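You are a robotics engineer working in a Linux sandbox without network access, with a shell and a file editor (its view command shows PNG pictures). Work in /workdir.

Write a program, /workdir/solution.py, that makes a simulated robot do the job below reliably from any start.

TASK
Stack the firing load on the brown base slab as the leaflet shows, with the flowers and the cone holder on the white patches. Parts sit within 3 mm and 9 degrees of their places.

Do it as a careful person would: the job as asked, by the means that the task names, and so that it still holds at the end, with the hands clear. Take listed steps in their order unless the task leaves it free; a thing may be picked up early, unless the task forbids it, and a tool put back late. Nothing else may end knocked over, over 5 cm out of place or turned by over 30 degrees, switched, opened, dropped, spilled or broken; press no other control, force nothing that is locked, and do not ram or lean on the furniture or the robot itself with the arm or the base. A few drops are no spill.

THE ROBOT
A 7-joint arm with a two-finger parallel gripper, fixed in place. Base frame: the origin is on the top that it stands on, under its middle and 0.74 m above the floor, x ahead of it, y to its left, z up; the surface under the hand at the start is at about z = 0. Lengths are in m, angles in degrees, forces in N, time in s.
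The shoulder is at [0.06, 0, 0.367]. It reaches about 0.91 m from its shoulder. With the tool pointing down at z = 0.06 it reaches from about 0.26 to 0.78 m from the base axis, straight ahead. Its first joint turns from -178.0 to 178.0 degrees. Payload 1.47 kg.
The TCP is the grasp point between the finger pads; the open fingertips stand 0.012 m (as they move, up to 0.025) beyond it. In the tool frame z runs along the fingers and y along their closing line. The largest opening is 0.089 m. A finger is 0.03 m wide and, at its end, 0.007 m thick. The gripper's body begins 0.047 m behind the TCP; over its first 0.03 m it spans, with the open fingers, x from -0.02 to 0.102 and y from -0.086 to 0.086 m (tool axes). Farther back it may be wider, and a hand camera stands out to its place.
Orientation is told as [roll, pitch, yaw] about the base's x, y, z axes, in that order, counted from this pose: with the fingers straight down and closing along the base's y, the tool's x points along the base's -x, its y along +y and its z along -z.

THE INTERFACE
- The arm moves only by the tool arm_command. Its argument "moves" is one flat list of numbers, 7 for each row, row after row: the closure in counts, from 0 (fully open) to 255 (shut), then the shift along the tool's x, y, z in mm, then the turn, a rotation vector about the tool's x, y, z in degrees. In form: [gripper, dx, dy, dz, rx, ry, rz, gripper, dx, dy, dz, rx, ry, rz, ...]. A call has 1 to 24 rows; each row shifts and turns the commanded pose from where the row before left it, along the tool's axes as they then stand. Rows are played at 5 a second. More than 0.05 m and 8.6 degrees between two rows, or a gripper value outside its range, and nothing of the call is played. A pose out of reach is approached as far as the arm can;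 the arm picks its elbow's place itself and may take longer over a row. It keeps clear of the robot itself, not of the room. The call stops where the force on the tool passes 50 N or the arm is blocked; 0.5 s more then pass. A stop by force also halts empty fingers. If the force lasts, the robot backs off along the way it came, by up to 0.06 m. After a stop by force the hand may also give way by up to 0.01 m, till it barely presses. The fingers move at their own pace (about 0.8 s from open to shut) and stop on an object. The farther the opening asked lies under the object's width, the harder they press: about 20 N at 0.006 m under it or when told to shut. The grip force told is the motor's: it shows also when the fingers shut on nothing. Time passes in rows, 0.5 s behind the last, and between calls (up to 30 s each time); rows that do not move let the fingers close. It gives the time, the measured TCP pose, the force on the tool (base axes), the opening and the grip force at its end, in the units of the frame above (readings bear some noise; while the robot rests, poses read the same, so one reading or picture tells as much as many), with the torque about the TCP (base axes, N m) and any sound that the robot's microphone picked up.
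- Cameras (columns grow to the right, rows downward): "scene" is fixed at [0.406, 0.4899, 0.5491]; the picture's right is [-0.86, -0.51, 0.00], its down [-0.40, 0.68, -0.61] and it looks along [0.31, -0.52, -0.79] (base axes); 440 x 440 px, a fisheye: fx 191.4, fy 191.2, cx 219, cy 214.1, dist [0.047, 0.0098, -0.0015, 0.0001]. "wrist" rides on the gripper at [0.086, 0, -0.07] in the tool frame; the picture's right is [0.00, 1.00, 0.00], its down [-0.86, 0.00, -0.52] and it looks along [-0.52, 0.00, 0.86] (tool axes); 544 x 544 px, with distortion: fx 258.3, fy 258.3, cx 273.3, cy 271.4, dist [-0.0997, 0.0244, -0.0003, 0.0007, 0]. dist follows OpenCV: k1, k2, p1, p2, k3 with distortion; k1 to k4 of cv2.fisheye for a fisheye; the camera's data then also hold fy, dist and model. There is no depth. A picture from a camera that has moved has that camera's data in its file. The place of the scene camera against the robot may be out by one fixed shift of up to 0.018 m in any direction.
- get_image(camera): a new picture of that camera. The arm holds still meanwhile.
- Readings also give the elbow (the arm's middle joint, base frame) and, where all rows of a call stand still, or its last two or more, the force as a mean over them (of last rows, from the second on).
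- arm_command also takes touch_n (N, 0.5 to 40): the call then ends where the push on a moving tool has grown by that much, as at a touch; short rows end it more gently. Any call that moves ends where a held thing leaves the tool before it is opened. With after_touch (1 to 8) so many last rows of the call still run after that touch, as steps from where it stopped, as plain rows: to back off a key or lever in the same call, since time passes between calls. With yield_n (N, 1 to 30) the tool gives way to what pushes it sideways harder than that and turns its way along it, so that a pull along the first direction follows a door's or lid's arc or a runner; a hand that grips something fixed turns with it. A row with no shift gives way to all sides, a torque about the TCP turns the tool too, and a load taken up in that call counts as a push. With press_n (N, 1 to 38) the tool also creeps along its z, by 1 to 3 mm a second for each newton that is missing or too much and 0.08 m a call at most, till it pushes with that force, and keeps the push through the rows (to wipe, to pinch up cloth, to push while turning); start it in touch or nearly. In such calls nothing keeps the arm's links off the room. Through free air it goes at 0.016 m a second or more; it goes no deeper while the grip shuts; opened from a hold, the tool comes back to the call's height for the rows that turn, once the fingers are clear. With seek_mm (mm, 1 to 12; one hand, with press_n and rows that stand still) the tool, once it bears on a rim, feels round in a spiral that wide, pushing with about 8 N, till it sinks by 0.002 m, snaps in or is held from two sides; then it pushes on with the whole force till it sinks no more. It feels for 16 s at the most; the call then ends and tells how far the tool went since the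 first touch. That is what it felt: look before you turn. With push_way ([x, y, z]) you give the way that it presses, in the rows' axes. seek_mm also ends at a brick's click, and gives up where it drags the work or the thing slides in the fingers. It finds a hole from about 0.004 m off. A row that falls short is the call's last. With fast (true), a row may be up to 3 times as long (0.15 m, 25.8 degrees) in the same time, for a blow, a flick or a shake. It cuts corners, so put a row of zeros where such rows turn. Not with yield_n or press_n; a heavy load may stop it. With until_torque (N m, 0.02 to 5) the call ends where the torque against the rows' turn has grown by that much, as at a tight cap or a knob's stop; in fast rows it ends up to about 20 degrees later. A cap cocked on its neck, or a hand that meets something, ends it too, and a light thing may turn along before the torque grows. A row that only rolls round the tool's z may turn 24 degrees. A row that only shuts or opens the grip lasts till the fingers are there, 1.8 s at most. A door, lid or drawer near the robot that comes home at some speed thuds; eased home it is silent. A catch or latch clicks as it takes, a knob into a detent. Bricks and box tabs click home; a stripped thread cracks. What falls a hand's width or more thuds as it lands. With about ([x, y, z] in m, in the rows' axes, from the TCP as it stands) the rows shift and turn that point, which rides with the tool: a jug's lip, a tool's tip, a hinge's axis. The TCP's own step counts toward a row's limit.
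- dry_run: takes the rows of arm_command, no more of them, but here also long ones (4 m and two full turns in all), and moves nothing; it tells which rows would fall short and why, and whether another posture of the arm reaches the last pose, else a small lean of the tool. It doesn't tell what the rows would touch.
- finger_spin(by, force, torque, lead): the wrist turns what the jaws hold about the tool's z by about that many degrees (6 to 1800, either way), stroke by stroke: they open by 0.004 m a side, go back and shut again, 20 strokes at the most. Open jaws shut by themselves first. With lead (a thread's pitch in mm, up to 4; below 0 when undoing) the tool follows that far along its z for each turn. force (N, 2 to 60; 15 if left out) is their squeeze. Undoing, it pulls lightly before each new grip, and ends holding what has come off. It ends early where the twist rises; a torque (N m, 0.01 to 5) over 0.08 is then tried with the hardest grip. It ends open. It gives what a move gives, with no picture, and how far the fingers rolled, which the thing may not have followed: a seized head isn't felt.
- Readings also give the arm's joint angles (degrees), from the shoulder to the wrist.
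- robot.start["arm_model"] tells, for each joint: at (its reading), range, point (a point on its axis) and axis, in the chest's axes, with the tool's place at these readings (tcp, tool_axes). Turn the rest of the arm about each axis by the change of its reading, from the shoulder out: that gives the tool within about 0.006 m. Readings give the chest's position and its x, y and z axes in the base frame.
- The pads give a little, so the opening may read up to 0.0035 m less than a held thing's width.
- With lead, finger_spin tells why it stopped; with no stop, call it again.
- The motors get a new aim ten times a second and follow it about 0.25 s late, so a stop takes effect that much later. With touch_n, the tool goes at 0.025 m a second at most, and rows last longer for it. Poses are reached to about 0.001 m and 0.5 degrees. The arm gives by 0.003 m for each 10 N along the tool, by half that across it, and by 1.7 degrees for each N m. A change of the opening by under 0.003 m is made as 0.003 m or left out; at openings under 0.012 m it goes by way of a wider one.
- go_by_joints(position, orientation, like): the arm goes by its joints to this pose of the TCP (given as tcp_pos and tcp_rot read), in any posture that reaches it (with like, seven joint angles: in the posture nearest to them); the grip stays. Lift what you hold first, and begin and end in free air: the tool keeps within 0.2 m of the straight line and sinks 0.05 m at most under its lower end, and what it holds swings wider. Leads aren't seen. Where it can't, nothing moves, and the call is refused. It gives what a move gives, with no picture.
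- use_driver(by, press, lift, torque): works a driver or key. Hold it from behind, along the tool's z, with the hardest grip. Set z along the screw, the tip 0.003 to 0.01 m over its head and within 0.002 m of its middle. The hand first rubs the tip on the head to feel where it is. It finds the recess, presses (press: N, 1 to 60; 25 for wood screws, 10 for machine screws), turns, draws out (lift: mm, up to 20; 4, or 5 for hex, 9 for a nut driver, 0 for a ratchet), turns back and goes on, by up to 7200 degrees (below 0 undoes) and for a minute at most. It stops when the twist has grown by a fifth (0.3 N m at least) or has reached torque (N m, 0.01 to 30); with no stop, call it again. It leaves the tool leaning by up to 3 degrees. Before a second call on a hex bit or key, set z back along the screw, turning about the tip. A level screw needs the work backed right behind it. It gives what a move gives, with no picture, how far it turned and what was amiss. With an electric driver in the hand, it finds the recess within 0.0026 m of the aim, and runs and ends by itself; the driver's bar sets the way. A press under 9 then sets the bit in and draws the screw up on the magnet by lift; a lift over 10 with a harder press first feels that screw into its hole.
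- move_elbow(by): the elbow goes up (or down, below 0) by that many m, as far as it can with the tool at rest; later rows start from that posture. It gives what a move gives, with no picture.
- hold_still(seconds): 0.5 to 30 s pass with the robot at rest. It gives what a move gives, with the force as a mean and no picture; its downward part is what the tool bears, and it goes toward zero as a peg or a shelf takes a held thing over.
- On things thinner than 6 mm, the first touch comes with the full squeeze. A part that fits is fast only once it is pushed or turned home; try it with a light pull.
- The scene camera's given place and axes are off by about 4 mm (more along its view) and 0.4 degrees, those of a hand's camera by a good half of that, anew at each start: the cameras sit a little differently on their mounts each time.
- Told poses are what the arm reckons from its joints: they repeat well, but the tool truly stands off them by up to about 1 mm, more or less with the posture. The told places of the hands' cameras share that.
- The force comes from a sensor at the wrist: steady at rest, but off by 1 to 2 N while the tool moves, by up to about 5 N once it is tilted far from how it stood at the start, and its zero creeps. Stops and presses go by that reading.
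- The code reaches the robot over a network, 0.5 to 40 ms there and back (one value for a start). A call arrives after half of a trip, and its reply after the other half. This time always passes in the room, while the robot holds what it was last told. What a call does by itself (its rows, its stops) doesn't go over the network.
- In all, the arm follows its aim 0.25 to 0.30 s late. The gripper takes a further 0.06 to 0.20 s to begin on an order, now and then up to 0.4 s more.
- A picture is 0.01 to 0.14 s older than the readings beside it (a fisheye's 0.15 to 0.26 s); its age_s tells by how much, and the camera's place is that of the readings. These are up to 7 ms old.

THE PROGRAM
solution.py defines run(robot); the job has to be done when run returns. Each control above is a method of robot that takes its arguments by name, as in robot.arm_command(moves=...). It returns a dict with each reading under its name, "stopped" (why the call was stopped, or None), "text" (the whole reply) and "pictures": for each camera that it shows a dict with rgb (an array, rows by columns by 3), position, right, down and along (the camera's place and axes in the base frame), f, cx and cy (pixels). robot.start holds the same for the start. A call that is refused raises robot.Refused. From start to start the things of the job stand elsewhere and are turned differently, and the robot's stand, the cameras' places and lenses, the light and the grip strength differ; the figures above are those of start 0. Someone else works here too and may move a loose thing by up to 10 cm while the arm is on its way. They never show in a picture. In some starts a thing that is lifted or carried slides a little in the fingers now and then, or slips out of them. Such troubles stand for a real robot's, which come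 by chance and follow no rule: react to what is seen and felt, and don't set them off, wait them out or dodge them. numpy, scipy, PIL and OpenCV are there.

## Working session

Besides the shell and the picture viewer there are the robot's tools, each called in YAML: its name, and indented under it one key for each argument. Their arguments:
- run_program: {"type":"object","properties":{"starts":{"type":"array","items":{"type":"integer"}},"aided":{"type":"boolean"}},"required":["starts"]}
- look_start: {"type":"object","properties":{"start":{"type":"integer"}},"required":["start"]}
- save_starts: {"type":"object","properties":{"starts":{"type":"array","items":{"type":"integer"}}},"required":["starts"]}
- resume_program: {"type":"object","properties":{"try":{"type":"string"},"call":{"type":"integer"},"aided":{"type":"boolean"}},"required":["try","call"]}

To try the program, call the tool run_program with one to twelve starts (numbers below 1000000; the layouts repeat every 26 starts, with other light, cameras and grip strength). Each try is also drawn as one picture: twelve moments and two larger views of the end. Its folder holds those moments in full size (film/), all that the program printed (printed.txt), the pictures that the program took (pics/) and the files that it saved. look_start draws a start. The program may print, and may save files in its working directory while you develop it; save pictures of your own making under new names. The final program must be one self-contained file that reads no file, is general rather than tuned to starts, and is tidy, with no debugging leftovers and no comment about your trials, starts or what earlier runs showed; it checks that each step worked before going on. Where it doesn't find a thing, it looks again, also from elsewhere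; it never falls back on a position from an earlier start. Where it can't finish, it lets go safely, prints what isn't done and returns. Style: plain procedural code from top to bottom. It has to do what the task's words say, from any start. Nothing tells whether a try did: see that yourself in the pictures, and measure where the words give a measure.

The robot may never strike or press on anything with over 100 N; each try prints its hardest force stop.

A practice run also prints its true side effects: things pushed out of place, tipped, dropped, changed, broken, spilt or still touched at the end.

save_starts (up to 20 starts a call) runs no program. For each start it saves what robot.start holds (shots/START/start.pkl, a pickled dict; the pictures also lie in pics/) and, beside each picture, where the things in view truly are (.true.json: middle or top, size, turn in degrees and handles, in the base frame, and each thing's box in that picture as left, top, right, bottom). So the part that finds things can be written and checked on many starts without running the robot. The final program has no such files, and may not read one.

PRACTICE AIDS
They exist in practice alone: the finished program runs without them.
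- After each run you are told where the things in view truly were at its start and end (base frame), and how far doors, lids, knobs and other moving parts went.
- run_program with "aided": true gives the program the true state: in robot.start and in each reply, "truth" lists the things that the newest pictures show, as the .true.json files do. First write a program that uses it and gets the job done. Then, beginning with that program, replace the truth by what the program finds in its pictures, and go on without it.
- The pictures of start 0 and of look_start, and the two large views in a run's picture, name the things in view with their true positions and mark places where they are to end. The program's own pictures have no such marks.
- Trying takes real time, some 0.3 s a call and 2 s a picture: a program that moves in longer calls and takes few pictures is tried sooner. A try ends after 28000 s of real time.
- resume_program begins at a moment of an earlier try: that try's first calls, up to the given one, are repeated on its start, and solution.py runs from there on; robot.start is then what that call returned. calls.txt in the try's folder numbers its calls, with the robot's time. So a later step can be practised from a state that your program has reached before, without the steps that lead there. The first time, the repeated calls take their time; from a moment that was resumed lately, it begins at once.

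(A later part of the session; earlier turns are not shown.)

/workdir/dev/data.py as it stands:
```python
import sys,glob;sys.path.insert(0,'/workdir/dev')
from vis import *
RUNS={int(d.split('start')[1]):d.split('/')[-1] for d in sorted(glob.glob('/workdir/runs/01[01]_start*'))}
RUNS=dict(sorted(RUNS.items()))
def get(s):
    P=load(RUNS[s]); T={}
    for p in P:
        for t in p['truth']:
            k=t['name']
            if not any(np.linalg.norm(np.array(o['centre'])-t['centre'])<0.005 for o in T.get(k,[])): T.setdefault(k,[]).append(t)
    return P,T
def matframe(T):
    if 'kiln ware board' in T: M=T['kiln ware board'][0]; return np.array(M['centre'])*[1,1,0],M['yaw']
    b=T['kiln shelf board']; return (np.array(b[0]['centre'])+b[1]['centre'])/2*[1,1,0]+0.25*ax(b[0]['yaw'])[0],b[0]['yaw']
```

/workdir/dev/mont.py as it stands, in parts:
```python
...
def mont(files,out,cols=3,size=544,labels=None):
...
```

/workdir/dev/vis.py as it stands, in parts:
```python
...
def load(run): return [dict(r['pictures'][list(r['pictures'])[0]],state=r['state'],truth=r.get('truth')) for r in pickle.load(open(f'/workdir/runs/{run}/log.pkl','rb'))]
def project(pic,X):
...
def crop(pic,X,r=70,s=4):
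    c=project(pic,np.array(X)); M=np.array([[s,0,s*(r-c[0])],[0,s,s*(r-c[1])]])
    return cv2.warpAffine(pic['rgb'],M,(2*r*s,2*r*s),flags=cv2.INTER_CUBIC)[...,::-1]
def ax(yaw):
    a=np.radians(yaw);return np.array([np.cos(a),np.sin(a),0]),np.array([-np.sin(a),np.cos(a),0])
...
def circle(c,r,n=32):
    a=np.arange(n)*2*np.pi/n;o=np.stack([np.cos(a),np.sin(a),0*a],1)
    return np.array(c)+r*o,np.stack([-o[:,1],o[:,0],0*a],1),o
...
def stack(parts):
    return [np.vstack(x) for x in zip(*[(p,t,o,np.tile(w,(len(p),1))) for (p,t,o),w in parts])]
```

View /tmp/m1.png

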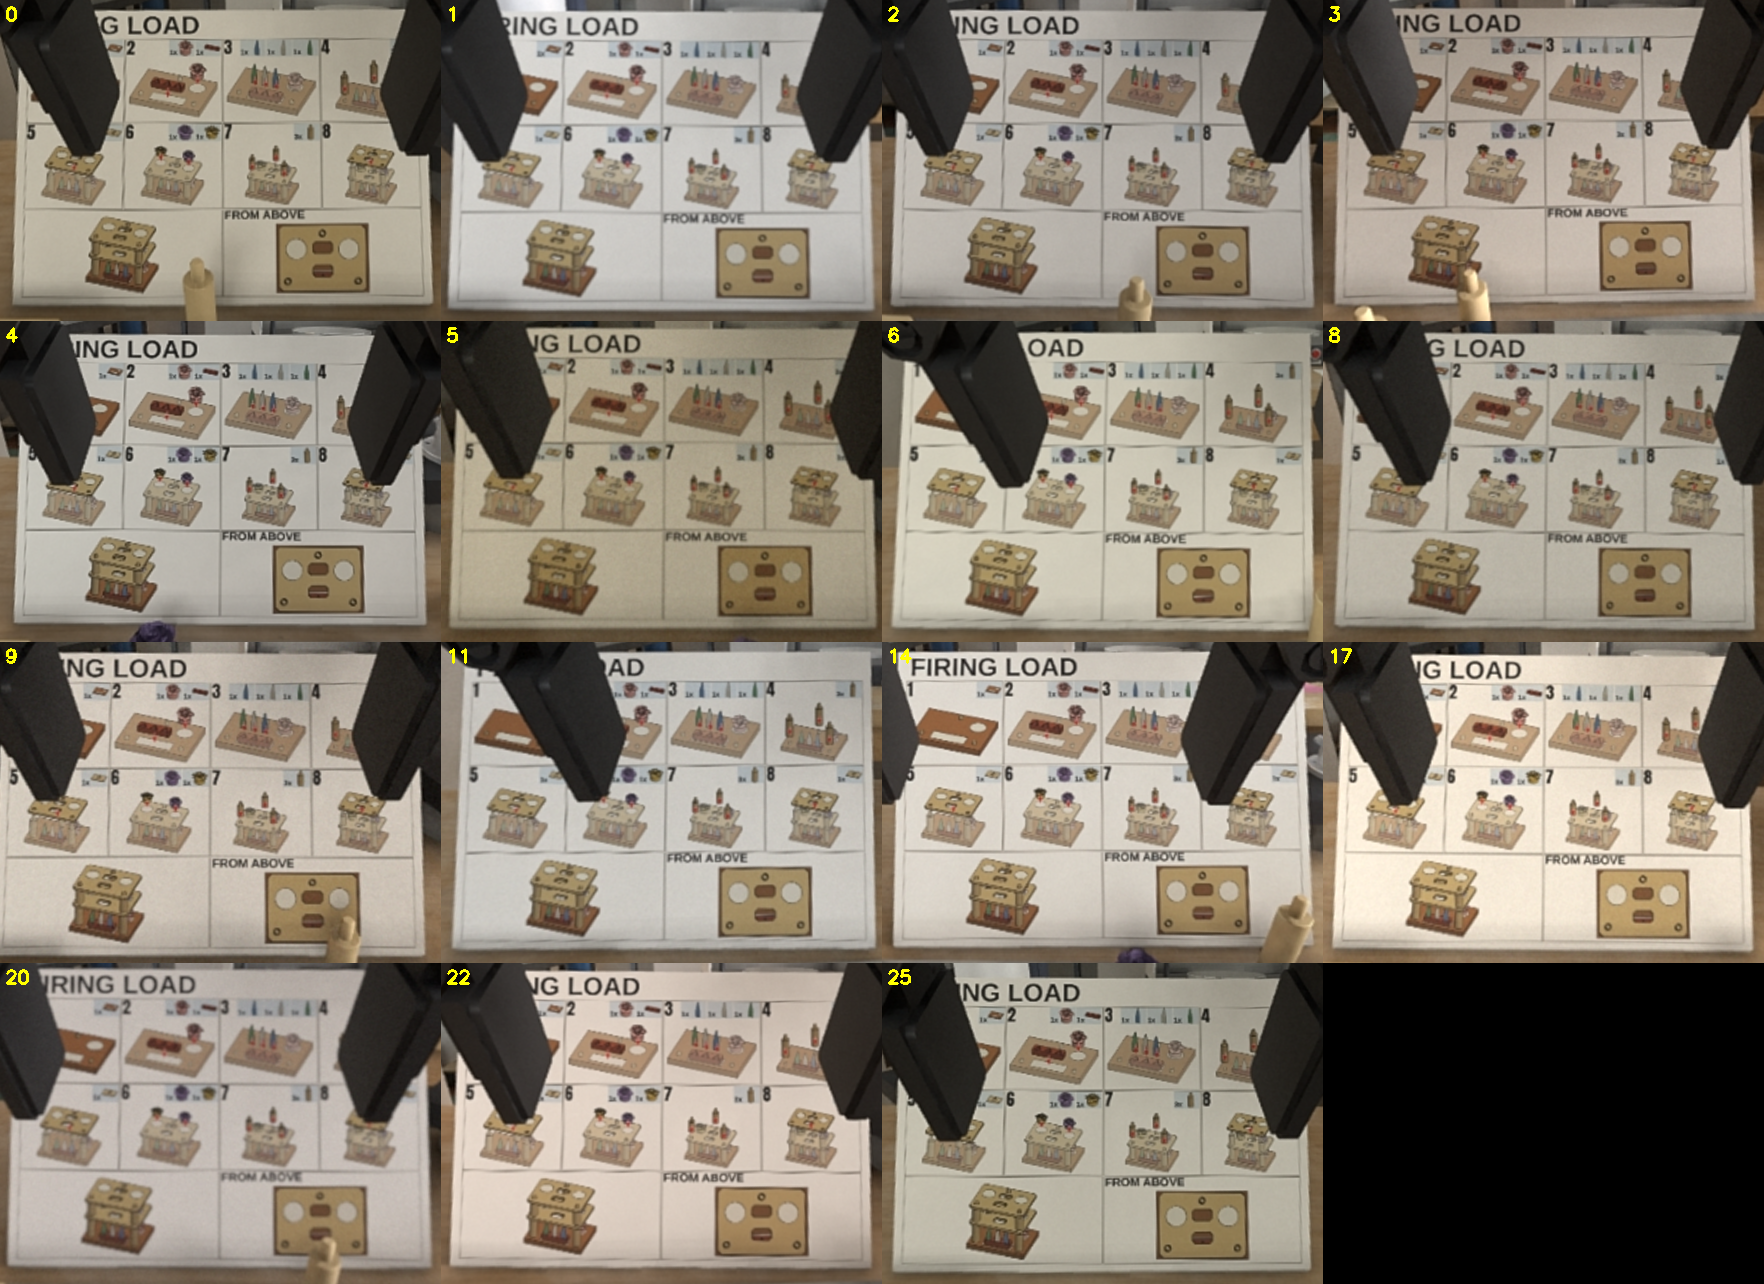

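```bash
cd /workdir; cat > /tmp/t.py <<'E'
import sys;sys.path.insert(0,'/workdir/dev')
from data import *
np.set_printoptions(precision=2,suppress=True,linewidth=200)
rng=np.random.default_rng(0)
def samp(p,X):
    uv=project(p,X); ok=(uv[:,0]>5)&(uv[:,0]<538)&(uv[:,1]>5)&(uv[:,1]<310)
    return p['rgb'][uv[ok,1].round().astype(int),uv[ok,0].round().astype(int)].astype(float)
C={}
for s in RUNS:
    P,T=get(s); mo,my=matframe(T); mu,mv=ax(my); M=lambda x,y,z: mo+np.outer(x,mu)+np.outer(y,mv)+np.outer(z+0*x,[0,0,1])
    U=lambda a,b,n=60: rng.uniform(a,b,n)
    g=[]
    for p in P:
        if p['state']['tag']!='mat': continue
        m=samp(p,M(U(-.13,.41,800),U(-.15,.15,800),0.012)); l=np.log(m+4); c=l[:,0]-l[:,2]; m=m[c<np.percentile(c,55)]
        g.append(np.median(m,0))
    W=np.mean([x/x.mean() for x in g],0); print(s,W,[int(x.mean()) for x in g],np.array([np.log(x[0]/x[2]) for x in g]))
    for p,gg in zip([p for p in P if p['state']['tag']=='mat'],g):
        def add(k,X):
            v=samp(p,X)
            if len(v): C.setdefault(k,[]).append(v/W/gg.mean()*100)
        add('mat',M(U(.11,.15),U(-.05,.0),0.012)); add('table',M(U(.45,.55),U(-.15,.15),0)); add('table',M(U(-.55,-.45),U(-.15,.15),0)); add('rack',M(U(.2,.23,20),U(-.12,-.105,20),0.024))
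        for k in T:
            for t in T[k]:
                if t['tilt']>10: continue
                c=np.array(t['centre']);u,v=ax(t['yaw']);B=lambda x,y,z: c*[1,1,0]+np.outer(x,u)+np.outer(y,v)+np.outer(z+0*x,[0,0,1])
                if 'prop' in k: add('prop',B(U(-.005,.005,15),U(-.005,.005,15),U(.025,.06,15)))
                if 'unfired' in k: add(k[8:],B(U(-.01,.01),U(-.01,.01),.035))
                if 'firing cone' in k: add(k.split()[0],B(U(-.001,.001,30),U(-.003,-.001,30),U(.03,.045,30)))
                if 'holder' in k: add('holder',B(rng.choice([-.0145,.0145],40),U(.002,.008,40),.027))
                if 'slab' in k: add('slab',B(U(-.07,.02),U(-.01,.03),.03)); add('patch',B(U(-.035,.035,20),U(-.05,-.035,20),.03))
                if 'shelf' in k: add('board',B(U(.03,.055,30),U(-.04,-.015,30),.033))
img=np.full((900,1700,3),255,np.uint8)
cols=dict(mat=(128,128,128),table=(255,150,0),rack=(0,0,0),prop=(0,200,255),rose=(200,100,255),dahlia=(0,130,130),peony=(160,0,120),green=(0,200,0),white=(220,220,150),blue=(255,0,0),holder=(0,0,220),slab=(0,110,255),patch=(200,200,200),board=(100,255,100))
for i,k in enumerate(cols):
    v=np.vstack(C[k]); l=np.log(v+6); f=np.c_[l[:,0]-l[:,1],l[:,1]-l[:,2],l.mean(1)-np.log(106)]
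    print(k,len(v),np.median(v,0),np.percentile(f,[10,50,90],axis=0).T.ravel())
    for a,b,L in f[rng.permutation(len(f))[:700]]:
        cv2.circle(img,(int(350+a*700),int(550-b*600)),1,cols[k],-1); cv2.circle(img,(int(1350+L*300),int(550-(a+b)*400)),1,cols[k],-1)
    cv2.putText(img,k,(10,20+20*i),0,0.6,cols[k],2)
cv2.imwrite('/tmp/m1.png',img)
E
python /tmp/t.py
```

```text
0 [1.05 1.02 0.92] [98, 95, 100, 93, 85, 90] [0.13 0.13 0.13 0.13 0.13 0.14]
1 [1.01 1.01 0.98] [90, 87, 92, 83, 89, 93] [0.02 0.02 0.03 0.02 0.02 0.02]
2 [1.02 1.   0.97] [106, 98, 92, 86, 74, 84] [0.04 0.04 0.05 0.06 0.05 0.06]
3 [1.04 1.   0.96] [142, 121, 109, 105, 109, 97] [0.07 0.08 0.09 0.09 0.09 0.09]
4 [1.02 1.01 0.97] [105, 96, 104, 99, 103, 97] [0.04 0.04 0.05 0.05 0.05 0.06]
5 [1.08 1.03 0.88] [86, 79, 72, 75, 71, 83] [0.2  0.21 0.21 0.2  0.21 0.21]
6 [1.04 1.03 0.93] [107, 107, 104, 105, 104, 107] [0.11 0.12 0.12 0.11 0.12 0.12]
8 [1.04 1.02 0.94] [85, 89, 94, 88, 87, 93] [0.09 0.1  0.1  0.1  0.09 0.1 ]Traceback (most recent call last):
  File "/tmp/t.py", line 25, in <module>
    if t['tilt']>10: continue
       ~^^^^^^^^
KeyError: 'tilt'
```

```bash
cd /workdir; sed -i "s/t\['tilt'\]>10/t.get('tilt',99)>10/" /tmp/t.py; python /tmp/t.py | tail -n +9
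```

```text
9 [1.05 1.   0.95] [119, 105, 92, 92, 95, 75] [0.1  0.1  0.1  0.1  0.11 0.11]
11 [1.01 1.01 0.98] [110, 110, 116, 105, 101, 102] [0.03 0.03 0.03 0.02 0.04 0.03]
14 [1.04 1.01 0.95] [107, 131, 118, 108, 109, 108] [0.08 0.08 0.09 0.09 0.08 0.08]
17 [1.05 1.01 0.94] [115, 107, 116, 103, 103, 97] [0.12 0.12 0.12 0.12 0.11 0.11]
20 [1.03 1.   0.98] [112, 107, 112, 112, 104, 85] [0.05 0.04 0.05 0.05 0.06 0.05]
22 [1.06 1.   0.94] [117, 106, 110, 95, 104, 105] [0.12 0.12 0.12 0.11 0.12 0.13]
25 [1.03 1.02 0.94] [101, 92, 99, 91, 89, 90] [0.1  0.09 0.09 0.1  0.09 0.1 ]
mat 5244 [108.86 107.43 106.58] [-0.01  0.01  0.08 -0.02  0.01  0.02 -0.15  0.07  0.14]
table 3678 [157.12 135.48 111.1 ] [0.11 0.14 0.18 0.14 0.19 0.24 0.15 0.27 0.4 ]
rack 1320 [138.6  107.64  77.11] [ 0.21  0.24  0.26  0.24  0.33  0.36 -0.08  0.05  0.15]
prop 4226 [137.1  118.45  90.2 ] [ 0.11  0.14  0.18  0.22  0.26  0.32 -0.21  0.12  0.48]
rose 3734 [52.81 35.94 35.1 ] [ 0.27  0.34  0.45 -0.02  0.01  0.08 -1.24 -0.82 -0.4 ]
dahlia 3380 [80.22 66.21 32.67] [ 0.14  0.18  0.23  0.47  0.62  0.86 -1.01 -0.54 -0.09]
peony 3230 [38.37 31.97 47.47] [ 0.12  0.16  0.23 -0.44 -0.35 -0.3  -1.39 -0.86 -0.41]
green 1535 [76.73 96.91 75.22] [-0.28 -0.24 -0.17  0.17  0.24  0.33 -0.42 -0.19  0.5 ]
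white 1975 [173.08 168.46 165.91] [-0.01  0.03  0.09 -0.02  0.02  0.1   0.07  0.5   0.81]
blue 1949 [ 73.38  87.59 109.78] [-0.23 -0.18 -0.11 -0.25 -0.22 -0.14 -0.31 -0.11  0.46]
holder 2513 [143.68  78.38  60.87] [ 0.55  0.57  0.6   0.21  0.23  0.25 -0.19 -0.11 -0.07]
slab 4125 [141.71 102.18  73.04] [ 0.3   0.31  0.33  0.29  0.31  0.33 -0.06  0.02  0.09]
patch 1385 [201.83 198.98 197.62] [ 0.    0.01  0.02 -0.    0.01  0.02  0.58  0.66  0.72]
board 2705 [175.38 155.77 122.47] [0.11 0.11 0.12 0.22 0.23 0.25 0.3  0.38 0.45]
```

View /tmp/m1.png

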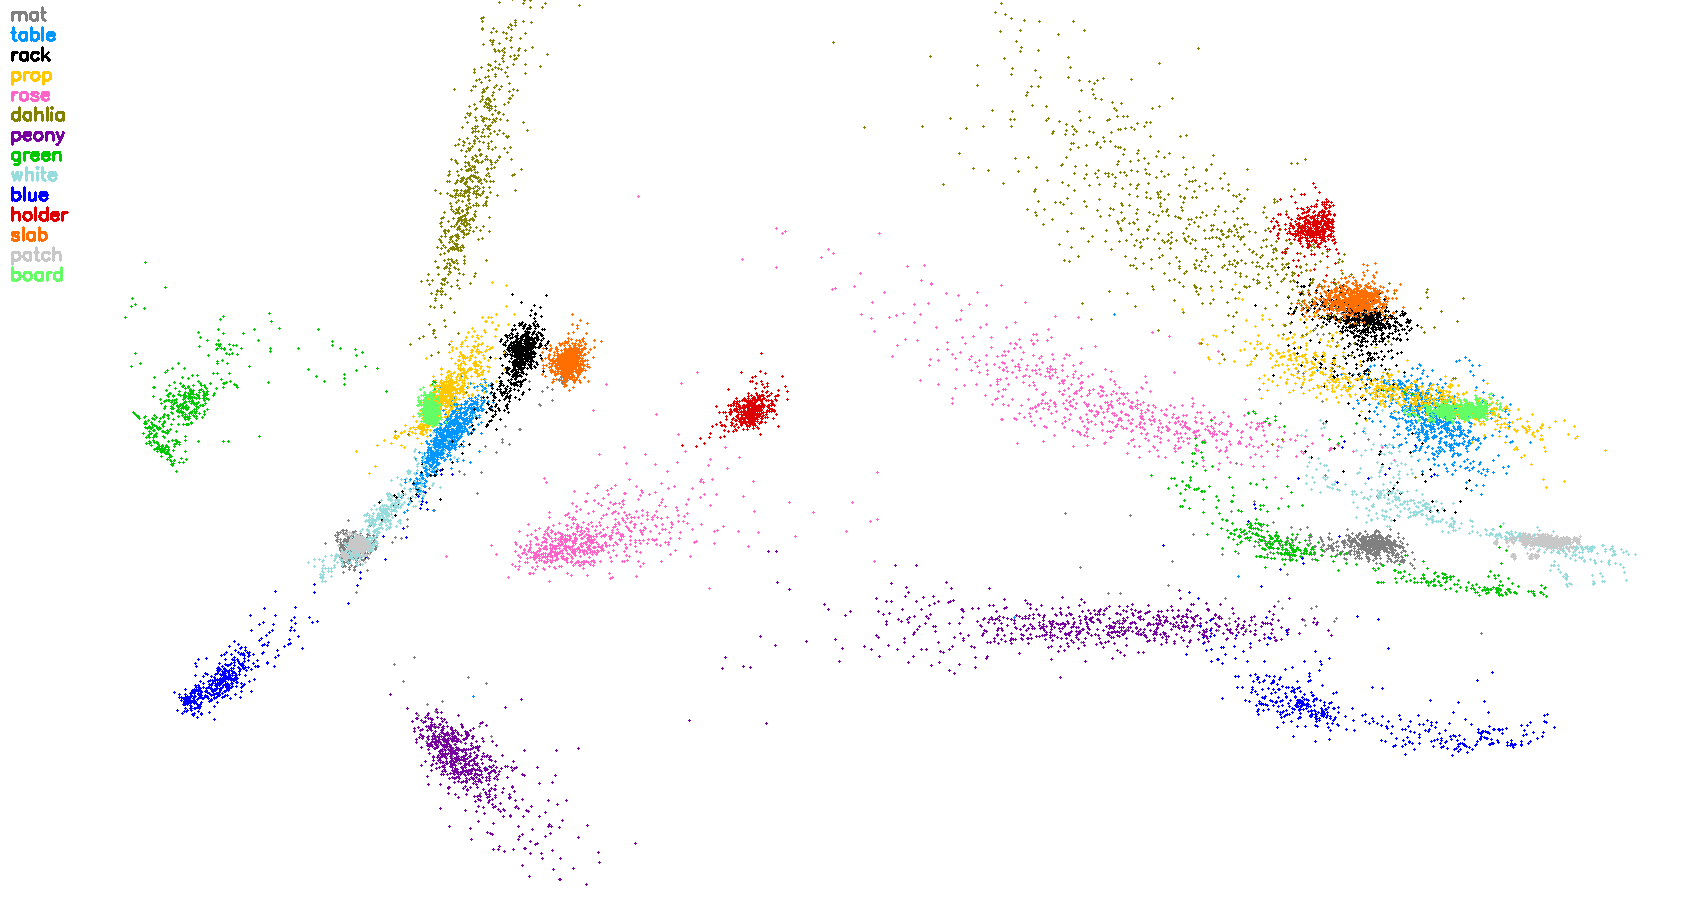

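```bash
cd /workdir; cat > /tmp/t.py <<'E'
import sys;sys.path.insert(0,'/workdir/dev')
from data import *
def br(im): return (255*(im/255.)**0.7).astype(np.uint8)
ims=[];lab=[]
P=load('006_start0')
for i in (17,19,21,23):
    ims.append(br(crop(P[i],[0.458,0.274,0.04],70,3)));lab.append(f'6/{i}')
for run,name in (('008_start0','rose'),('009_start0','peony')):
  P=load(run);n=0
  for i,p in enumerate(P):
    t=[t for t in p['truth'] if name in t['name']]
    if t and np.linalg.norm(np.array(t[0]['centre'])-p['state']['tcp_pos'])<0.07 and n<4:
        ims.append(br(crop(p,t[0]['centre'],105,2)));lab.append(f'{run[:3]}/{i}');n+=1
P,T=get(3);print(T['unfired peony'])
for i in (5,6,7,8):
    ims.append(br(crop(P[i],T['unfired peony'][0]['centre'],35,6)));lab.append(f'3/{i}')
mont(ims,'/tmp/m1.png',4,None,lab)
E
python /tmp/t.py
```

```text
[{'name': 'unfired peony', 'centre': [0.259, 0.219, 0.021], 'size': [0.045, 0.044, 0.036], 'yaw': 93.0, 'tilt': 69, 'foot_top_z': [-0.01, 0.052]}]
```

View /tmp/m1.png

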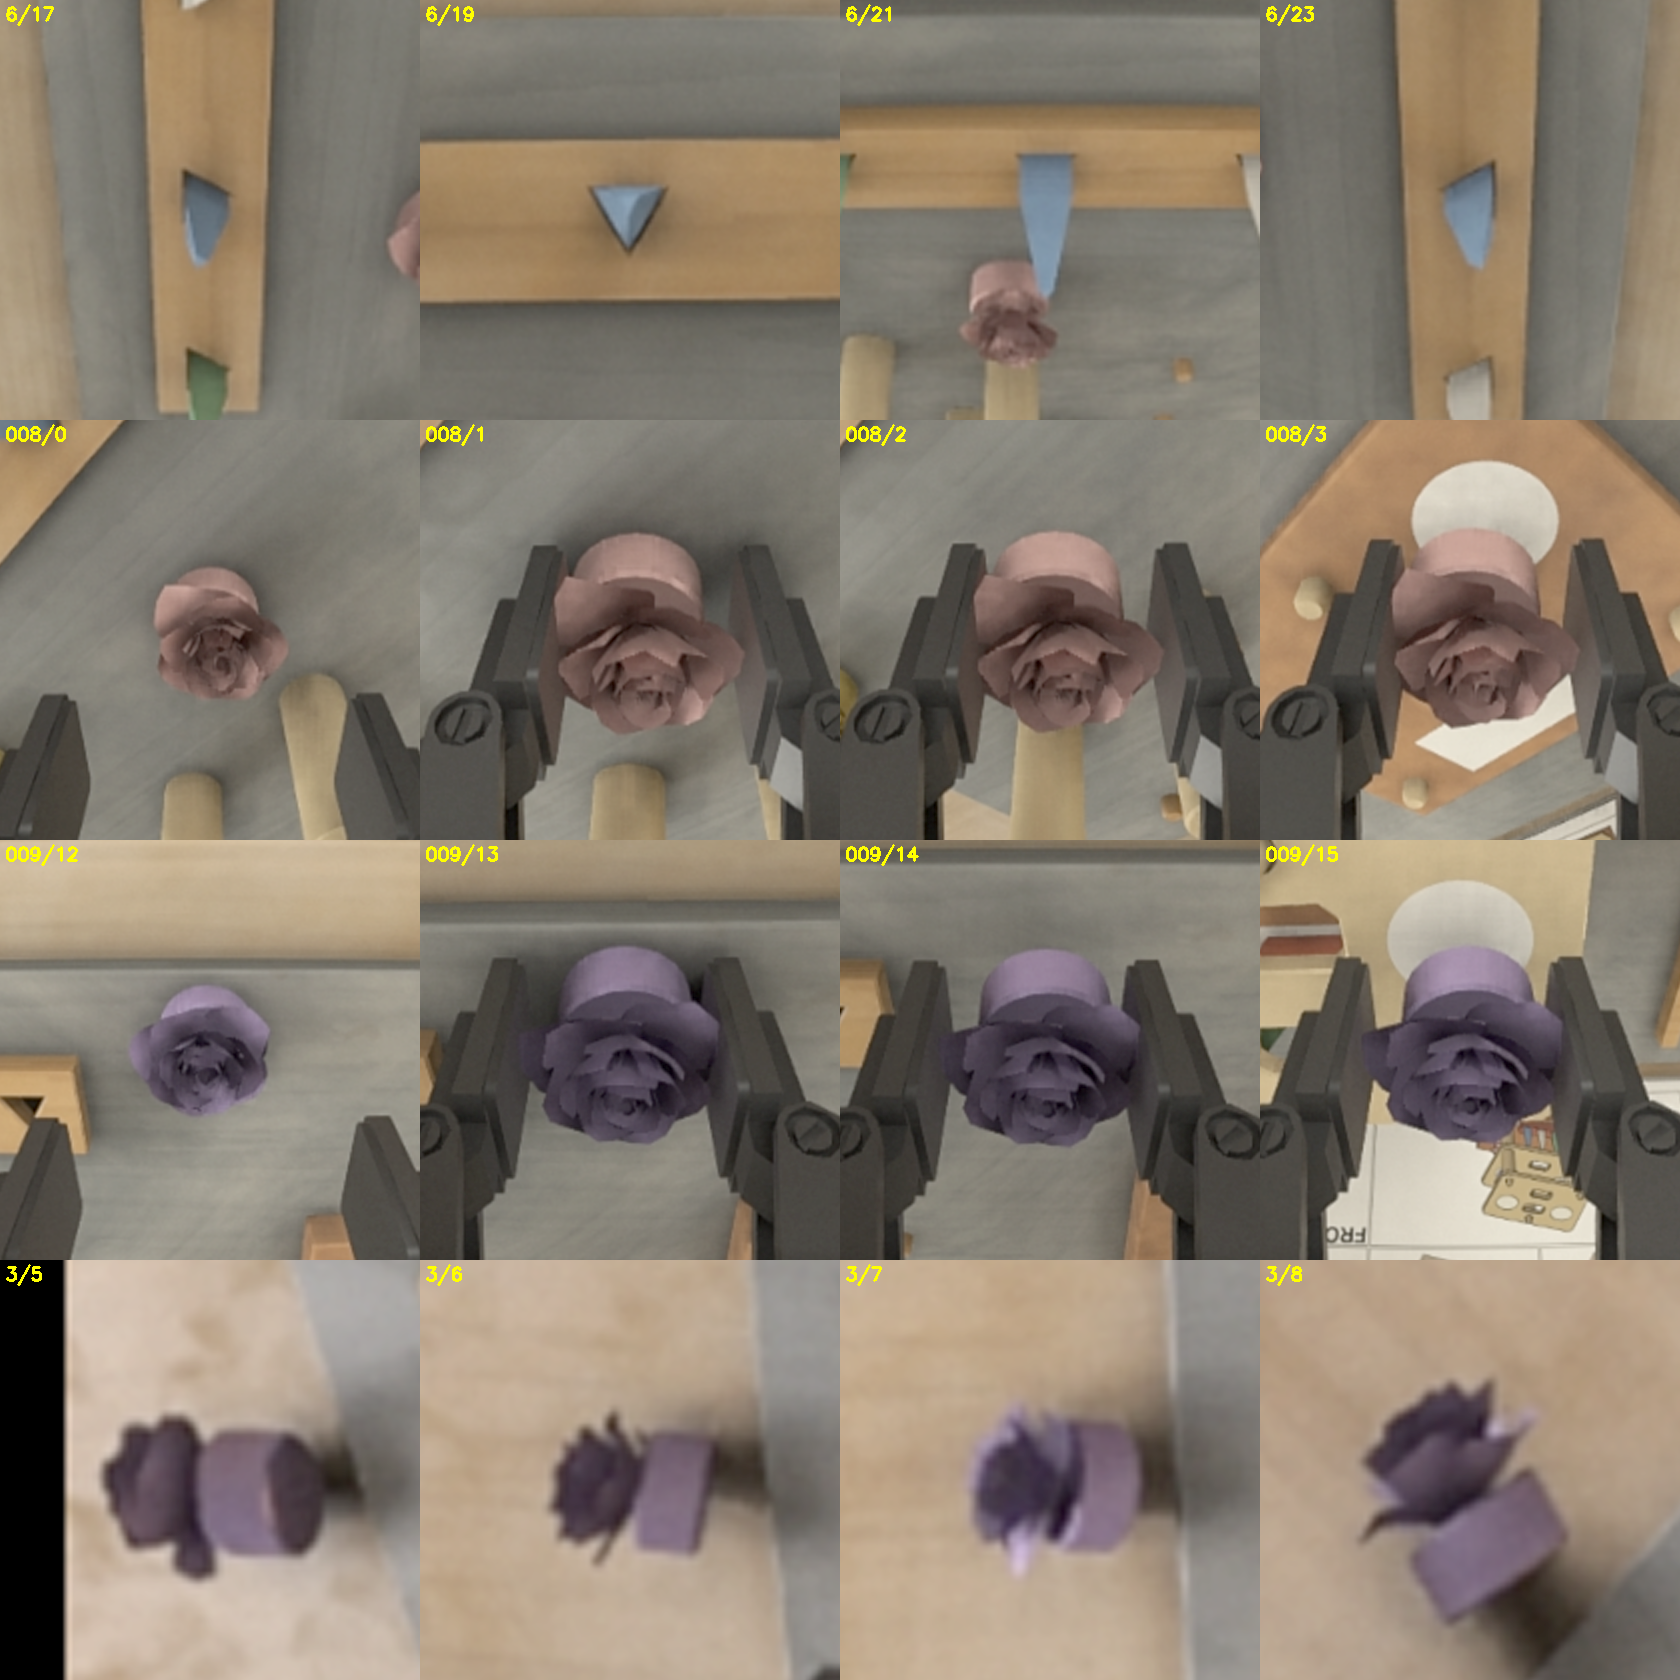

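```bash
cd /workdir; cat > dev/p1_geometry.py <<'E'
"""Stack the kiln firing load on the base slab, as the leaflet shows.

Lengths are in mm and angles in degrees; poses are 4 x 4 matrices in the base frame.
Every thing is modelled as a few convex pieces, which serve to find it in the wrist
camera's pictures and to keep the hand clear of it.
"""
import cv2
import numpy as np
from scipy.ndimage import gaussian_filter1d
from scipy.spatial import ConvexHull
from scipy.spatial.transform import Rotation


# ------------------------------------------------------------------ poses

def turn(axis, degrees):
    """Rotation matrices about the x, y or z axis."""
    angles = np.radians(np.asarray(degrees, float))
    vectors = angles.reshape(-1, 1) * np.eye(3)['xyz'.index(axis)]
    return Rotation.from_rotvec(vectors).as_matrix().reshape(angles.shape + (3, 3))


def frame(place=(0, 0, 0), rotation=np.eye(3)):
    pose = np.zeros(np.broadcast_shapes(np.shape(place)[:-1], rotation.shape[:-2]) + (4, 4))
    pose[..., :3, :3], pose[..., :3, 3], pose[..., 3, 3] = rotation, place, 1
    return pose


def nudge(change):
    """The pose made of a shift and a rotation vector."""
    return frame(change[:3], Rotation.from_rotvec(np.radians(change[3:6])).as_matrix())


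def raised(pose, height):
    return frame((0, 0, height)) @ pose


def carry(pose, points):
    return np.asarray(points) @ pose[..., :3, :3].swapaxes(-1, -2) + pose[..., None, :3, 3]


def heading(pose):
    return np.degrees(np.arctan2(-pose[..., 0, 1], pose[..., 1, 1]))


def tilt(pose):
    return np.degrees(np.arccos(np.clip(pose[..., 2, 2], -1, 1)))


def wrapped(degrees):
    return (degrees + 180) % 360 - 180


def grid(*axes):
    return np.stack(np.meshgrid(*axes, indexing='ij'), -1).reshape(-1, len(axes)).astype(float)


# ------------------------------------------------------------------ the things

def ring(radius, z, x=0, y=0, corners=20):
    angles = np.radians(90 + np.arange(corners) * 360 / corners)
    return np.c_[x + radius * np.cos(angles), y + radius * np.sin(angles), np.full(corners, z)]


def rod(radius, low, high, x=0, y=0):
    return np.r_[ring(radius, low, x, y), ring(radius, high, x, y)]


def block(length, width, low, high, x=0, y=0):
    return grid([x - length / 2, x + length / 2], [y - width / 2, y + width / 2], [low, high])


def piece(colour, corners, slack=0):
    """A convex piece; slack is how far its true outline may stray from these corners."""
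    flat = np.ptp(corners[:, 2]) == 0
    return dict(colour=colour, corners=corners, slack=slack,
                faces=None if flat else ConvexHull(corners).equations)


def prop_shape(height):
    return [piece('clay', rod(12.5, 0, height)), piece('clay', rod(5.2, height - 1, height + 18))]


def flower_shape(colour, radius, height):
    head = np.r_[ring(8, 15), ring(radius, 23), ring(0.7 * radius, height - 3), ring(5, height)]
    return [piece(colour, rod(15, 0, 14)), piece(colour, head, slack=3)]


def cone_shape(colour):
    levels = [ring(radius, z, corners=3) for radius, z in ((9.2, 0), (9.2, 20), (2.5, 58))]
    return [piece(colour, np.vstack(levels))]


PINS = [(0, 50), (-72, -48), (72, -48)]
SOCKETS = [(-29, -2.2), (0, -2.2), (29, -2.2)]
LEAFLET_LEAN = turn('x', -27)
SHAPES = {
    'mat': [piece('grey', block(840, 330, 0, 12))],
    'leaflet': [piece('white', block(420, 2, 0, 297) @ LEAFLET_LEAN.T)],
    'slab': [piece('brown', block(190, 140, 0, 18)),
             piece('white', block(93, 33, 18, 18, y=-42.5)), piece('white', ring(21, 18, 55, 28))],
    'board': [piece('clay', np.r_[block(180, 118, 0, 9), block(164, 134, 0, 9)]),
              piece('white', ring(21, 9, -54.3, 18.4)), piece('white', ring(21, 9, 54.3, 18.4))],
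    'holder': [piece('red', block(86, 26, 0, 15))],
    'tall prop': prop_shape(70),
    'short prop': prop_shape(52),
    'rose': flower_shape('pink', 20, 36),
    'dahlia': flower_shape('olive', 22, 31),
    'peony': flower_shape('purple', 20.5, 36),
    'green cone': cone_shape('green'),
    'white cone': cone_shape('white'),
    'blue cone': cone_shape('blue'),
}
E
cat > dev/p2_vision.py <<'E'


# ------------------------------------------------------------------ pictures

# Each colour runs from its shaded to its lit tone, on a scale where the mat is (100, 100, 100).
PALETTE = {
    'unseen': ((12, 12, 12), (50, 49, 48)),
    'grey': ((70, 68, 66), (122, 122, 122)),
    'white': ((160, 157, 154), (255, 255, 255)),
    'clay': ((88, 72, 49), (205, 185, 150)),
    'table': ((95, 76, 56), (190, 169, 146)),
    'wood': ((75, 55, 35), (160, 125, 92)),
    'brown': ((85, 57, 38), (160, 117, 85)),
    'red': ((55, 24, 17), (160, 90, 71)),
    'pink': ((30, 17, 16), (150, 112, 111)),
    'olive': ((40, 30, 8), (140, 121, 70)),
    'purple': ((18, 13, 24), (120, 103, 142)),
    'green': ((48, 62, 43), (150, 188, 160)),
    'blue': ((50, 60, 74), (140, 172, 215)),
}
LABEL = {name: index for index, name in enumerate(PALETTE)}
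HAND_ROW = 450


def tones(rgb):
    """Two hues and the lightness, each scaled by its usual scatter."""
    mix = np.array([[50, 0, 2], [-50, 40, 2], [0, -40, 2]], np.float32)
    return np.log(np.asarray(rgb, np.float32) + 6) @ mix


def label_colours(rgb):
    seen = tones(cv2.GaussianBlur(rgb, (0, 0), 0.8))
    distances = []
    for shaded, lit in tones(list(PALETTE.values())):
        span, offset = lit - shaded, seen - shaded
        offset -= np.clip(offset @ (span / (span @ span)), 0, 1)[..., None] * span
        distances.append(np.einsum('ijk,ijk->ij', offset, offset))
    labels = np.argmin(distances, 0).astype(np.uint8)
    labels[HAND_ROW:] = labels[[0, -1]] = labels[:, [0, -1]] = LABEL['unseen']
    return labels


def project(view, points):
    local = (points - view['pose'][:3, 3]) @ view['pose'][:3, :3]
    depth = np.maximum(local[..., 2], 1)
    x, y = local[..., 0] / depth, local[..., 1] / depth
    k1, k2, p1, p2, k3 = view['dist']
    r2 = np.minimum(x * x + y * y, 4)
    radial = 1 + r2 * (k1 + r2 * (k2 + r2 * k3))
    return np.stack([x * radial + 2 * p1 * x * y + p2 * (r2 + 2 * x * x),
                     y * radial + 2 * p2 * x * y + p1 * (r2 + 2 * y * y)], -1) * view['focal'] + view['centre']


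def lookup(image, pixels):
    columns = np.clip(pixels[..., 0] + 0.5, 0, image.shape[1] - 1).astype(int)
    rows = np.clip(pixels[..., 1] + 0.5, 0, image.shape[0] - 1).astype(int)
    return image[rows, columns]


def corrected(view, mount):
    """The view with the camera's measured mounting error taken out."""
    return dict(view, pose=view['told'] @ nudge(mount))


def make_view(picture, mount):
    axes = np.array([picture['right'], picture['down'], picture['along']], float).T
    told = frame(1000 * np.array(picture['position']), Rotation.from_matrix(axes).as_matrix())
    view = dict(rgb=np.asarray(picture['rgb'], np.float32), told=told, dist=picture['dist'],
                focal=np.array([picture['f'], picture['fy']]), centre=np.array([picture['cx'], picture['cy']]))
    return corrected(view, mount)


def mat_colours(view, mat):
    """The colours in which a view shows spots all over the mat, above the fingers."""
    pixels = project(view, carry(mat, grid(np.arange(-410, 411, 10), np.arange(-155, 156, 10), [12])))
    return lookup(view['rgb'], pixels[((pixels > 0) & (pixels < (540, 310))).all(1)])


def develop(view, mat, grey):
    """Balance a view's colours on the mat's grey and label its pixels."""
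    spots = mat_colours(view, mat) / grey
    spots = spots[np.ptp(np.log(spots + 0.05), axis=1) < 0.08]
    exposure = np.clip(np.median(spots), 0.75, 1.3) if len(spots) > 40 else 1
    balanced = (view['rgb'] * (100 / exposure / grey)).astype(np.float32)
    view['labels'] = label_colours(balanced)
    view['contrast'] = balanced @ np.array([[2, 0, 0.33], [-2, 2, 0.33], [0, -2, 0.33]], np.float32)
    return view


def votes(views, points, label):
    """The share of the views that show these points in a colour."""
    labels = np.array([lookup(view['labels'], project(view, points)) for view in views])
    return (labels == label).sum(0) / np.maximum((labels != LABEL['unseen']).sum(0), min(2, len(views)))


# ------------------------------------------------------------------ fitting outlines

def pierces(faces, eye, points):
    """Whether the lines of sight through these points meet a convex piece."""
    slope = (points - eye) @ faces[:, :3].T + 1e-9
    reach = -(faces[:, :3] @ eye + faces[:, 3]) / slope
    return np.where(slope < 0, reach, 0).max(1) < np.where(slope > 0, reach, np.inf).min(1)


def outline(kind, pose, view):
    """Points on a thing's outline in a view, each with its direction, colour label and slack."""
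    camera = np.linalg.inv(pose) @ view['pose']
    found = [np.zeros((0, 8))]
    for part in SHAPES[kind]:
        local = (part['corners'] - camera[:3, 3]) @ camera[:3, :3]
        sight = local.mean(0) / np.linalg.norm(local.mean(0))
        if sight[2] < 0.2 or (local @ sight).min() < 5:
            continue
        local = local @ Rotation.align_vectors([[0, 0, 1]], [sight])[0].as_matrix().T
        order = cv2.convexHull((1000 * local[:, :2] / local[:, 2:]).astype(np.float32), returnPoints=False)[:, 0]
        starts = part['corners'][order]
        sides = np.roll(starts, -1, 0) - starts
        lengths = np.linalg.norm(sides, axis=1)
        ends = np.cumsum(lengths)
        along = (np.arange(48) + 0.5) * ends[-1] / 48
        side = np.searchsorted(ends, along)
        ways = sides[side] / lengths[side, None]
        points = starts[side] + ways * (along - ends[side] + lengths[side])[:, None]
        clear = np.ones(len(points), bool)
        for other in SHAPES[kind]:
            if other is not part and other['colour'] == part['colour'] and other['faces'] is not None:
                clear &= ~pierces(other['faces'], camera[:3, 3], points)
        found.append(np.c_[points, ways, np.tile([LABEL[part['colour']], part['slack']], (48, 1))][clear])
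    return np.vstack(found)


def match_outline(kind, pose, view, reach):
    """Seek the picture's edges within reach (mm) of the outline; also count the points in sight."""
    samples = outline(kind, pose, view)
    points = carry(pose, samples[:, :3])
    pixels = project(view, points)
    in_sight = lookup(view['labels'], pixels) != LABEL['unseen']
    if not in_sight.any():
        return None
    samples, points, pixels = samples[in_sight], points[in_sight], pixels[in_sight]
    ways = project(view, points + 0.1 * samples[:, 3:6] @ pose[:3, :3].T) - pixels
    ways /= np.linalg.norm(ways, axis=1, keepdims=True) + 1e-9
    outward = ways[:, ::-1] * (1, -1)
    scale = view['focal'][0] / np.linalg.norm(points - view['pose'][:3, 3], axis=1)
    window = np.clip((reach + 2 * samples[:, 7]) * scale, 1.5, 25)
    steps = np.arange(-np.ceil(window.max()) - 3, np.ceil(window.max()) + 3.1, 0.5)
    lines = pixels[:, None] + steps[:, None] * outward[:, None]
    profile = sum(cv2.remap(view['contrast'], (lines + shift * ways[:, None]).astype(np.float32), None,
                            cv2.INTER_LINEAR, borderMode=cv2.BORDER_REPLICATE) for shift in (-1, 0, 1)) / 3
    slope = np.linalg.norm(gaussian_filter1d(profile, 1.6, axis=1, order=1), axis=2)
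    labels = lookup(view['labels'], lines)
    own = labels == samples[:, 6:7]
    inner, outer = own[:, :-12] | own[:, 2:-10], own[:, 12:]
    before, peak, after = slope[:, 5:-7], slope[:, 6:-6], slope[:, 7:-5]
    steps = steps[6:-6]
    merit = (peak * (peak >= before) * (peak > after) * inner * np.where(outer, 0.3, 1)
             * (labels[:, 12:] != LABEL['unseen']) * np.maximum(1 - (steps / window[:, None]) ** 4, 0))
    best = (np.arange(len(samples)), merit.argmax(1))
    offset = steps[best[1]] + 0.25 * (before - after)[best] / np.minimum((before - 2 * peak + after)[best], -1e-6)
    hit = merit[best] > 0.8
    return dict(points=samples[hit, :3], edges=(pixels + offset[:, None] * outward)[hit], outward=outward[hit],
                spread=(0.35 + (reach / 6 + samples[:, 7]) * scale)[hit], firm=samples[hit, 7] == 0,
                in_sight=(samples[:, 7] == 0).sum())


def misses(match, pose, view):
    offsets = project(view, carry(pose, match['points'])) - match['edges']
    return (offsets * match['outward']).sum(1) / match['spread']


def solve(errors, values, play):
    """Robust Gauss-Newton steps; play is how far each value is expected to lie from zero."""
    free = np.flatnonzero(play)
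    for _ in range(3):
        now = errors(values)
        slopes = np.array([errors(values + 0.01 * np.eye(len(values))[i]) - now for i in free]).T / 0.01
        weighted = slopes.T / (1 + now ** 2)
        values[free] -= np.linalg.solve(weighted @ slopes + np.diag(play[free] ** -2.0),
                                        weighted @ now + values[free] / play[free] ** 2)
    return values


def fit(kind, pose, views, play=(20, 20, 0, 0, 0, 20), pivot=None, reaches=(8, 4, 1.5, 1)):
    """Move a thing onto its outline in the views, within play about a pivot.

    Gives the pose and the share of the outline that the pictures bear out.
    """
    pivot = frame(pose[:3, 3]) if pivot is None else pivot
    held = np.linalg.inv(pivot) @ pose
    change = np.zeros(6)
    for reach in reaches:
        pairs = [(match_outline(kind, pivot @ nudge(change) @ held, view, reach), view) for view in views]
        pairs = [(match, view) for match, view in pairs if match]
        if not pairs:
            return pose, 0

        def errors(values):
            moved = pivot @ nudge(values) @ held
            return np.concatenate([misses(match, moved, view) for match, view in pairs])
        change = solve(errors, change, np.array(play, float))
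    borne_out = (abs(errors(change)) < 1.5) & np.concatenate([match['firm'] for match, _ in pairs])
    return pivot @ nudge(change) @ held, borne_out.sum() / max(sum(match['in_sight'] for match, _ in pairs), 12)


def calibrate(things, views):
    """The camera's mounting error that makes all views agree on these flat things."""
    values = np.zeros(6 + 6 * len(things))
    play = np.r_[4, 4, 4, 0.5, 0.5, 0.5, np.tile([20, 20, 0.5, 0, 0, 10], len(things))]

    def arranged(values):
        moved = [thing['pose'] @ nudge(change) for thing, change in zip(things, values[6:].reshape(-1, 6))]
        cameras = [corrected(view, values[:6]) for view in views]
        return [(thing['kind'], pose, view) for thing, pose in zip(things, moved) for view in cameras]

    for reach in (8, 4, 1.5, 1):
        matches = [match_outline(*sighting, reach) for sighting in arranged(values)]
        values = solve(lambda values: np.concatenate([misses(match, pose, view) for match, (_, pose, view)
                                                      in zip(matches, arranged(values)) if match]), values, play)
    return values[:6]


# ------------------------------------------------------------------ finding things

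def find_mat(views):
    """The grey mat's pose, or None; which of its long sides faces the leaflet stays open."""
    plane = grid(np.arange(-400, 1200, 10), np.arange(-1100, 1100, 10), [12]).reshape(160, 220, 3)
    grey, seen = np.zeros((2, 160, 220), np.float32)
    for view in views:
        pixels = project(view, plane)
        colours = lookup(view['rgb'], pixels) + 6
        visible = ((pixels > 0) & (pixels < (543, HAND_ROW))).all(-1) & (colours.mean(-1) > 60)
        grey += visible * (np.log(colours[..., 0] / colours[..., 2]) < 0.27) * (colours.mean(-1) < 165)
        seen += visible
    greyness = grey / np.maximum(seen, 1)
    best, pose = 0.35, None
    for angle in range(0, 180, 2):
        u, v, _ = abs(grid(np.arange(-500, 501, 10), np.arange(-500, 501, 10), [0]) @ turn('z', angle)).T
        inside, rim = (u < 420) & (v < 165), (u < 445) & (v < 190)
        pattern = inside / inside.sum() - (rim & ~inside) / (rim & ~inside).sum()
        score = cv2.filter2D(greyness, -1, pattern.reshape(101, 101), borderType=cv2.BORDER_CONSTANT)
        if score.max() > best:
            best, pose = score.max(), frame(plane.reshape(-1, 3)[score.argmax()] * (1, 1, 0), turn('z', angle))
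    return pose


def mat_grey(views, mat):
    spots = np.vstack([mat_colours(view, mat) for view in views])
    warmth = (spots[:, 0] + 6) / (spots[:, 2] + 6)
    return np.median(spots[warmth < np.median(warmth)], 0)


def find_leaflet(views, mat):
    """The leaflet's pose behind a long side of the mat, and the mat's pose with its y toward it."""
    inside = grid(np.linspace(-200, 200, 9), [0], np.linspace(10, 287, 5)) @ LEAFLET_LEAN.T
    beside = grid([-220, 220], [0], np.linspace(10, 287, 12)) @ LEAFLET_LEAN.T
    places = grid(np.arange(-200, 201, 5), [180, 190, 200], [0])
    mats = mat @ frame(rotation=turn('z', [0, 180]))
    poses = mats[:, None] @ frame(places)
    score = (votes(views, carry(poses, inside), LABEL['white']).mean(-1)
             - votes(views, carry(poses, beside), LABEL['white']).mean(-1))
    side, place = np.unravel_index(score.argmax(), score.shape)
    return fit('leaflet', poses[side, place], views, reaches=(15, 8, 4))[0], mats[side], score.max(1)
E
cat > dev/build.sh <<'E'
cd /workdir/dev; cat p[0-9]_*.py > main.py
E
cat >> dev/data.py <<'E'
def truepose(t):
    import main as m
    c=np.array(t['centre'])*1000; return m.frame((c[0],c[1],t['foot_top_z'][0]*1000),m.turn('z',t['yaw']))
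def overlay(view,things,col=(0,255,0)):
    import main as m
    im=np.ascontiguousarray(view['rgb'].astype(np.uint8)[...,::-1])
    for k,T in things:
        for x,y in m.project(view,m.carry(T,m.outline(k,T,view)[:,:3])):
            if 0<=x<543 and 0<=y<543: im[int(y+.5),int(x+.5)]=col
    return im
LC=np.array([(0,0,0),(110,110,110),(255,255,255),(0,255,255),(200,150,100),(60,90,120),(0,120,255),(0,0,255),(200,130,255),(0,140,140),(200,0,140),(0,220,0),(255,60,0)],np.uint8)
E
cat > /tmp/t.py <<'E'
import sys,time;sys.path.insert(0,'/workdir/dev')
from data import *
import main as m
np.set_printoptions(precision=2,suppress=True,linewidth=200)
ims=[];lab=[]
for s in RUNS:
    P,T=get(s); mo,my=matframe(T); t0=time.time()
    V=[m.make_view(p,np.zeros(6)) for p in P]
    mat=m.find_mat(V[:3]); t1=time.time(); grey=m.mat_grey(V[:3],mat)
    for v in V[:9]: m.develop(v,mat,grey)
    t2=time.time()
    mat,q=m.fit('mat',mat,V[:3],reaches=(15,8,4)); t3=time.time()
    L,mat,sc=m.find_leaflet(V[:3],mat); t4=time.time()
    Lm=np.linalg.inv(mat)@L
    print(s,grey,mat[:2,3]-mo[:2]*1000,round(m.wrapped(m.heading(mat)-my),1),round(q,2),'leaf',Lm[:2,3],m.heading(Lm).round(1),sc,np.diff([t0,t1,t2,t3,t4]))
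    if s in (2,5,20,25):
        for i in (6,8): ims+=[overlay(V[i],[('mat',mat),('leaflet',L)])[:400],LC[V[i]['labels']][:400]];lab+=[str(s),'']
mont(ims,'/tmp/m1.png',4,440,lab)
E
sh dev/build.sh; python /tmp/t.py
```

```text
0 [99. 96. 86.] [-0.07  2.62] 0.1 0.6 leaf [-27.89 193.36] 0.1 [0.57 0.  ] [0.23 0.75 0.01 0.01]
1 [80. 80. 78.] [ 2.94 -1.22] -0.0 0.68 leaf [  1.36 190.87] -0.0 [0.51 0.01] [0.2  0.65 0.01 0.01]
2 [88. 87. 83.] [0.41 0.98] -0.5 0.83 leaf [ -5.04 197.6 ] 1.1 [0.52 0.  ] [0.2  0.63 0.01 0.01]
3 [114. 110. 105.] [-4.72  4.29] 0.3 0.61 leaf [ -9.33 193.72] -1.5 [0.49 0.  ] [0.18 0.62 0.01 0.01]
4 [101. 100.  96.] [-4.65  0.13] -0.1 0.37 leaf [  3.16 189.81] -0.4 [0.41 0.  ] [0.18 0.64 0.01 0.01]
5 [82. 79. 67.] [ 3.98 -0.24] -0.2 0.58 leaf [-24.81 200.95] -0.4 [0.65 0.  ] [0.18 0.62 0.01 0.01]
6 [116. 114. 104.] [0.98 2.61] -0.0 0.75 leaf [-86.37 196.28] -3.0 [0.51 0.  ] [0.18 0.61 0.01 0.01]
8 [99. 97. 90.] [ 1.25 -0.11] -0.2 0.46 leaf [-36.06 197.16] -0.7 [0.55 0.  ] [0.18 0.62 0.01 0.01]
9 [97. 93. 87.] [ 2.71 -3.04] 0.0 0.74 leaf [ -8.22 186.28] 0.1 [0.41 0.  ] [0.19 0.64 0.01 0.01]
11 [100.  99.  96.] [-255.57    2.02] 0.2 0.55 leaf [-209.71  201.96] 1.0 [0.   0.15] [0.18 0.63 0.01 0.01]
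14 [112. 108. 102.] [0.31 0.87] -0.1 0.6 leaf [ 58.48 191.97] 1.0 [0.36 0.  ] [0.18 0.63 0.01 0.01]
17 [109. 104.  96.] [1.26 3.07] -0.1 0.54 leaf [-24.39 196.03] 0.8 [0.65 0.  ] [0.18 0.66 0.01 0.01]
20 [104. 101.  98.] [-2.62 -0.85] -0.0 0.62 leaf [ 19.27 197.19] 0.9 [0.57 0.01] [0.19 0.64 0.01 0.02]
22 [113. 106. 100.] [-2.05 -0.97] 0.0 0.7 leaf [-24.61 196.23] -2.3 [0.58 0.  ] [0.2  0.68 0.01 0.02]
25 [103. 102.  94.] [ 2.35 -0.69] -0.1 0.48 leaf [-14.13 202.19] -0.2 [0.5 0. ] [0.19 0.66 0.01 0.01]
```

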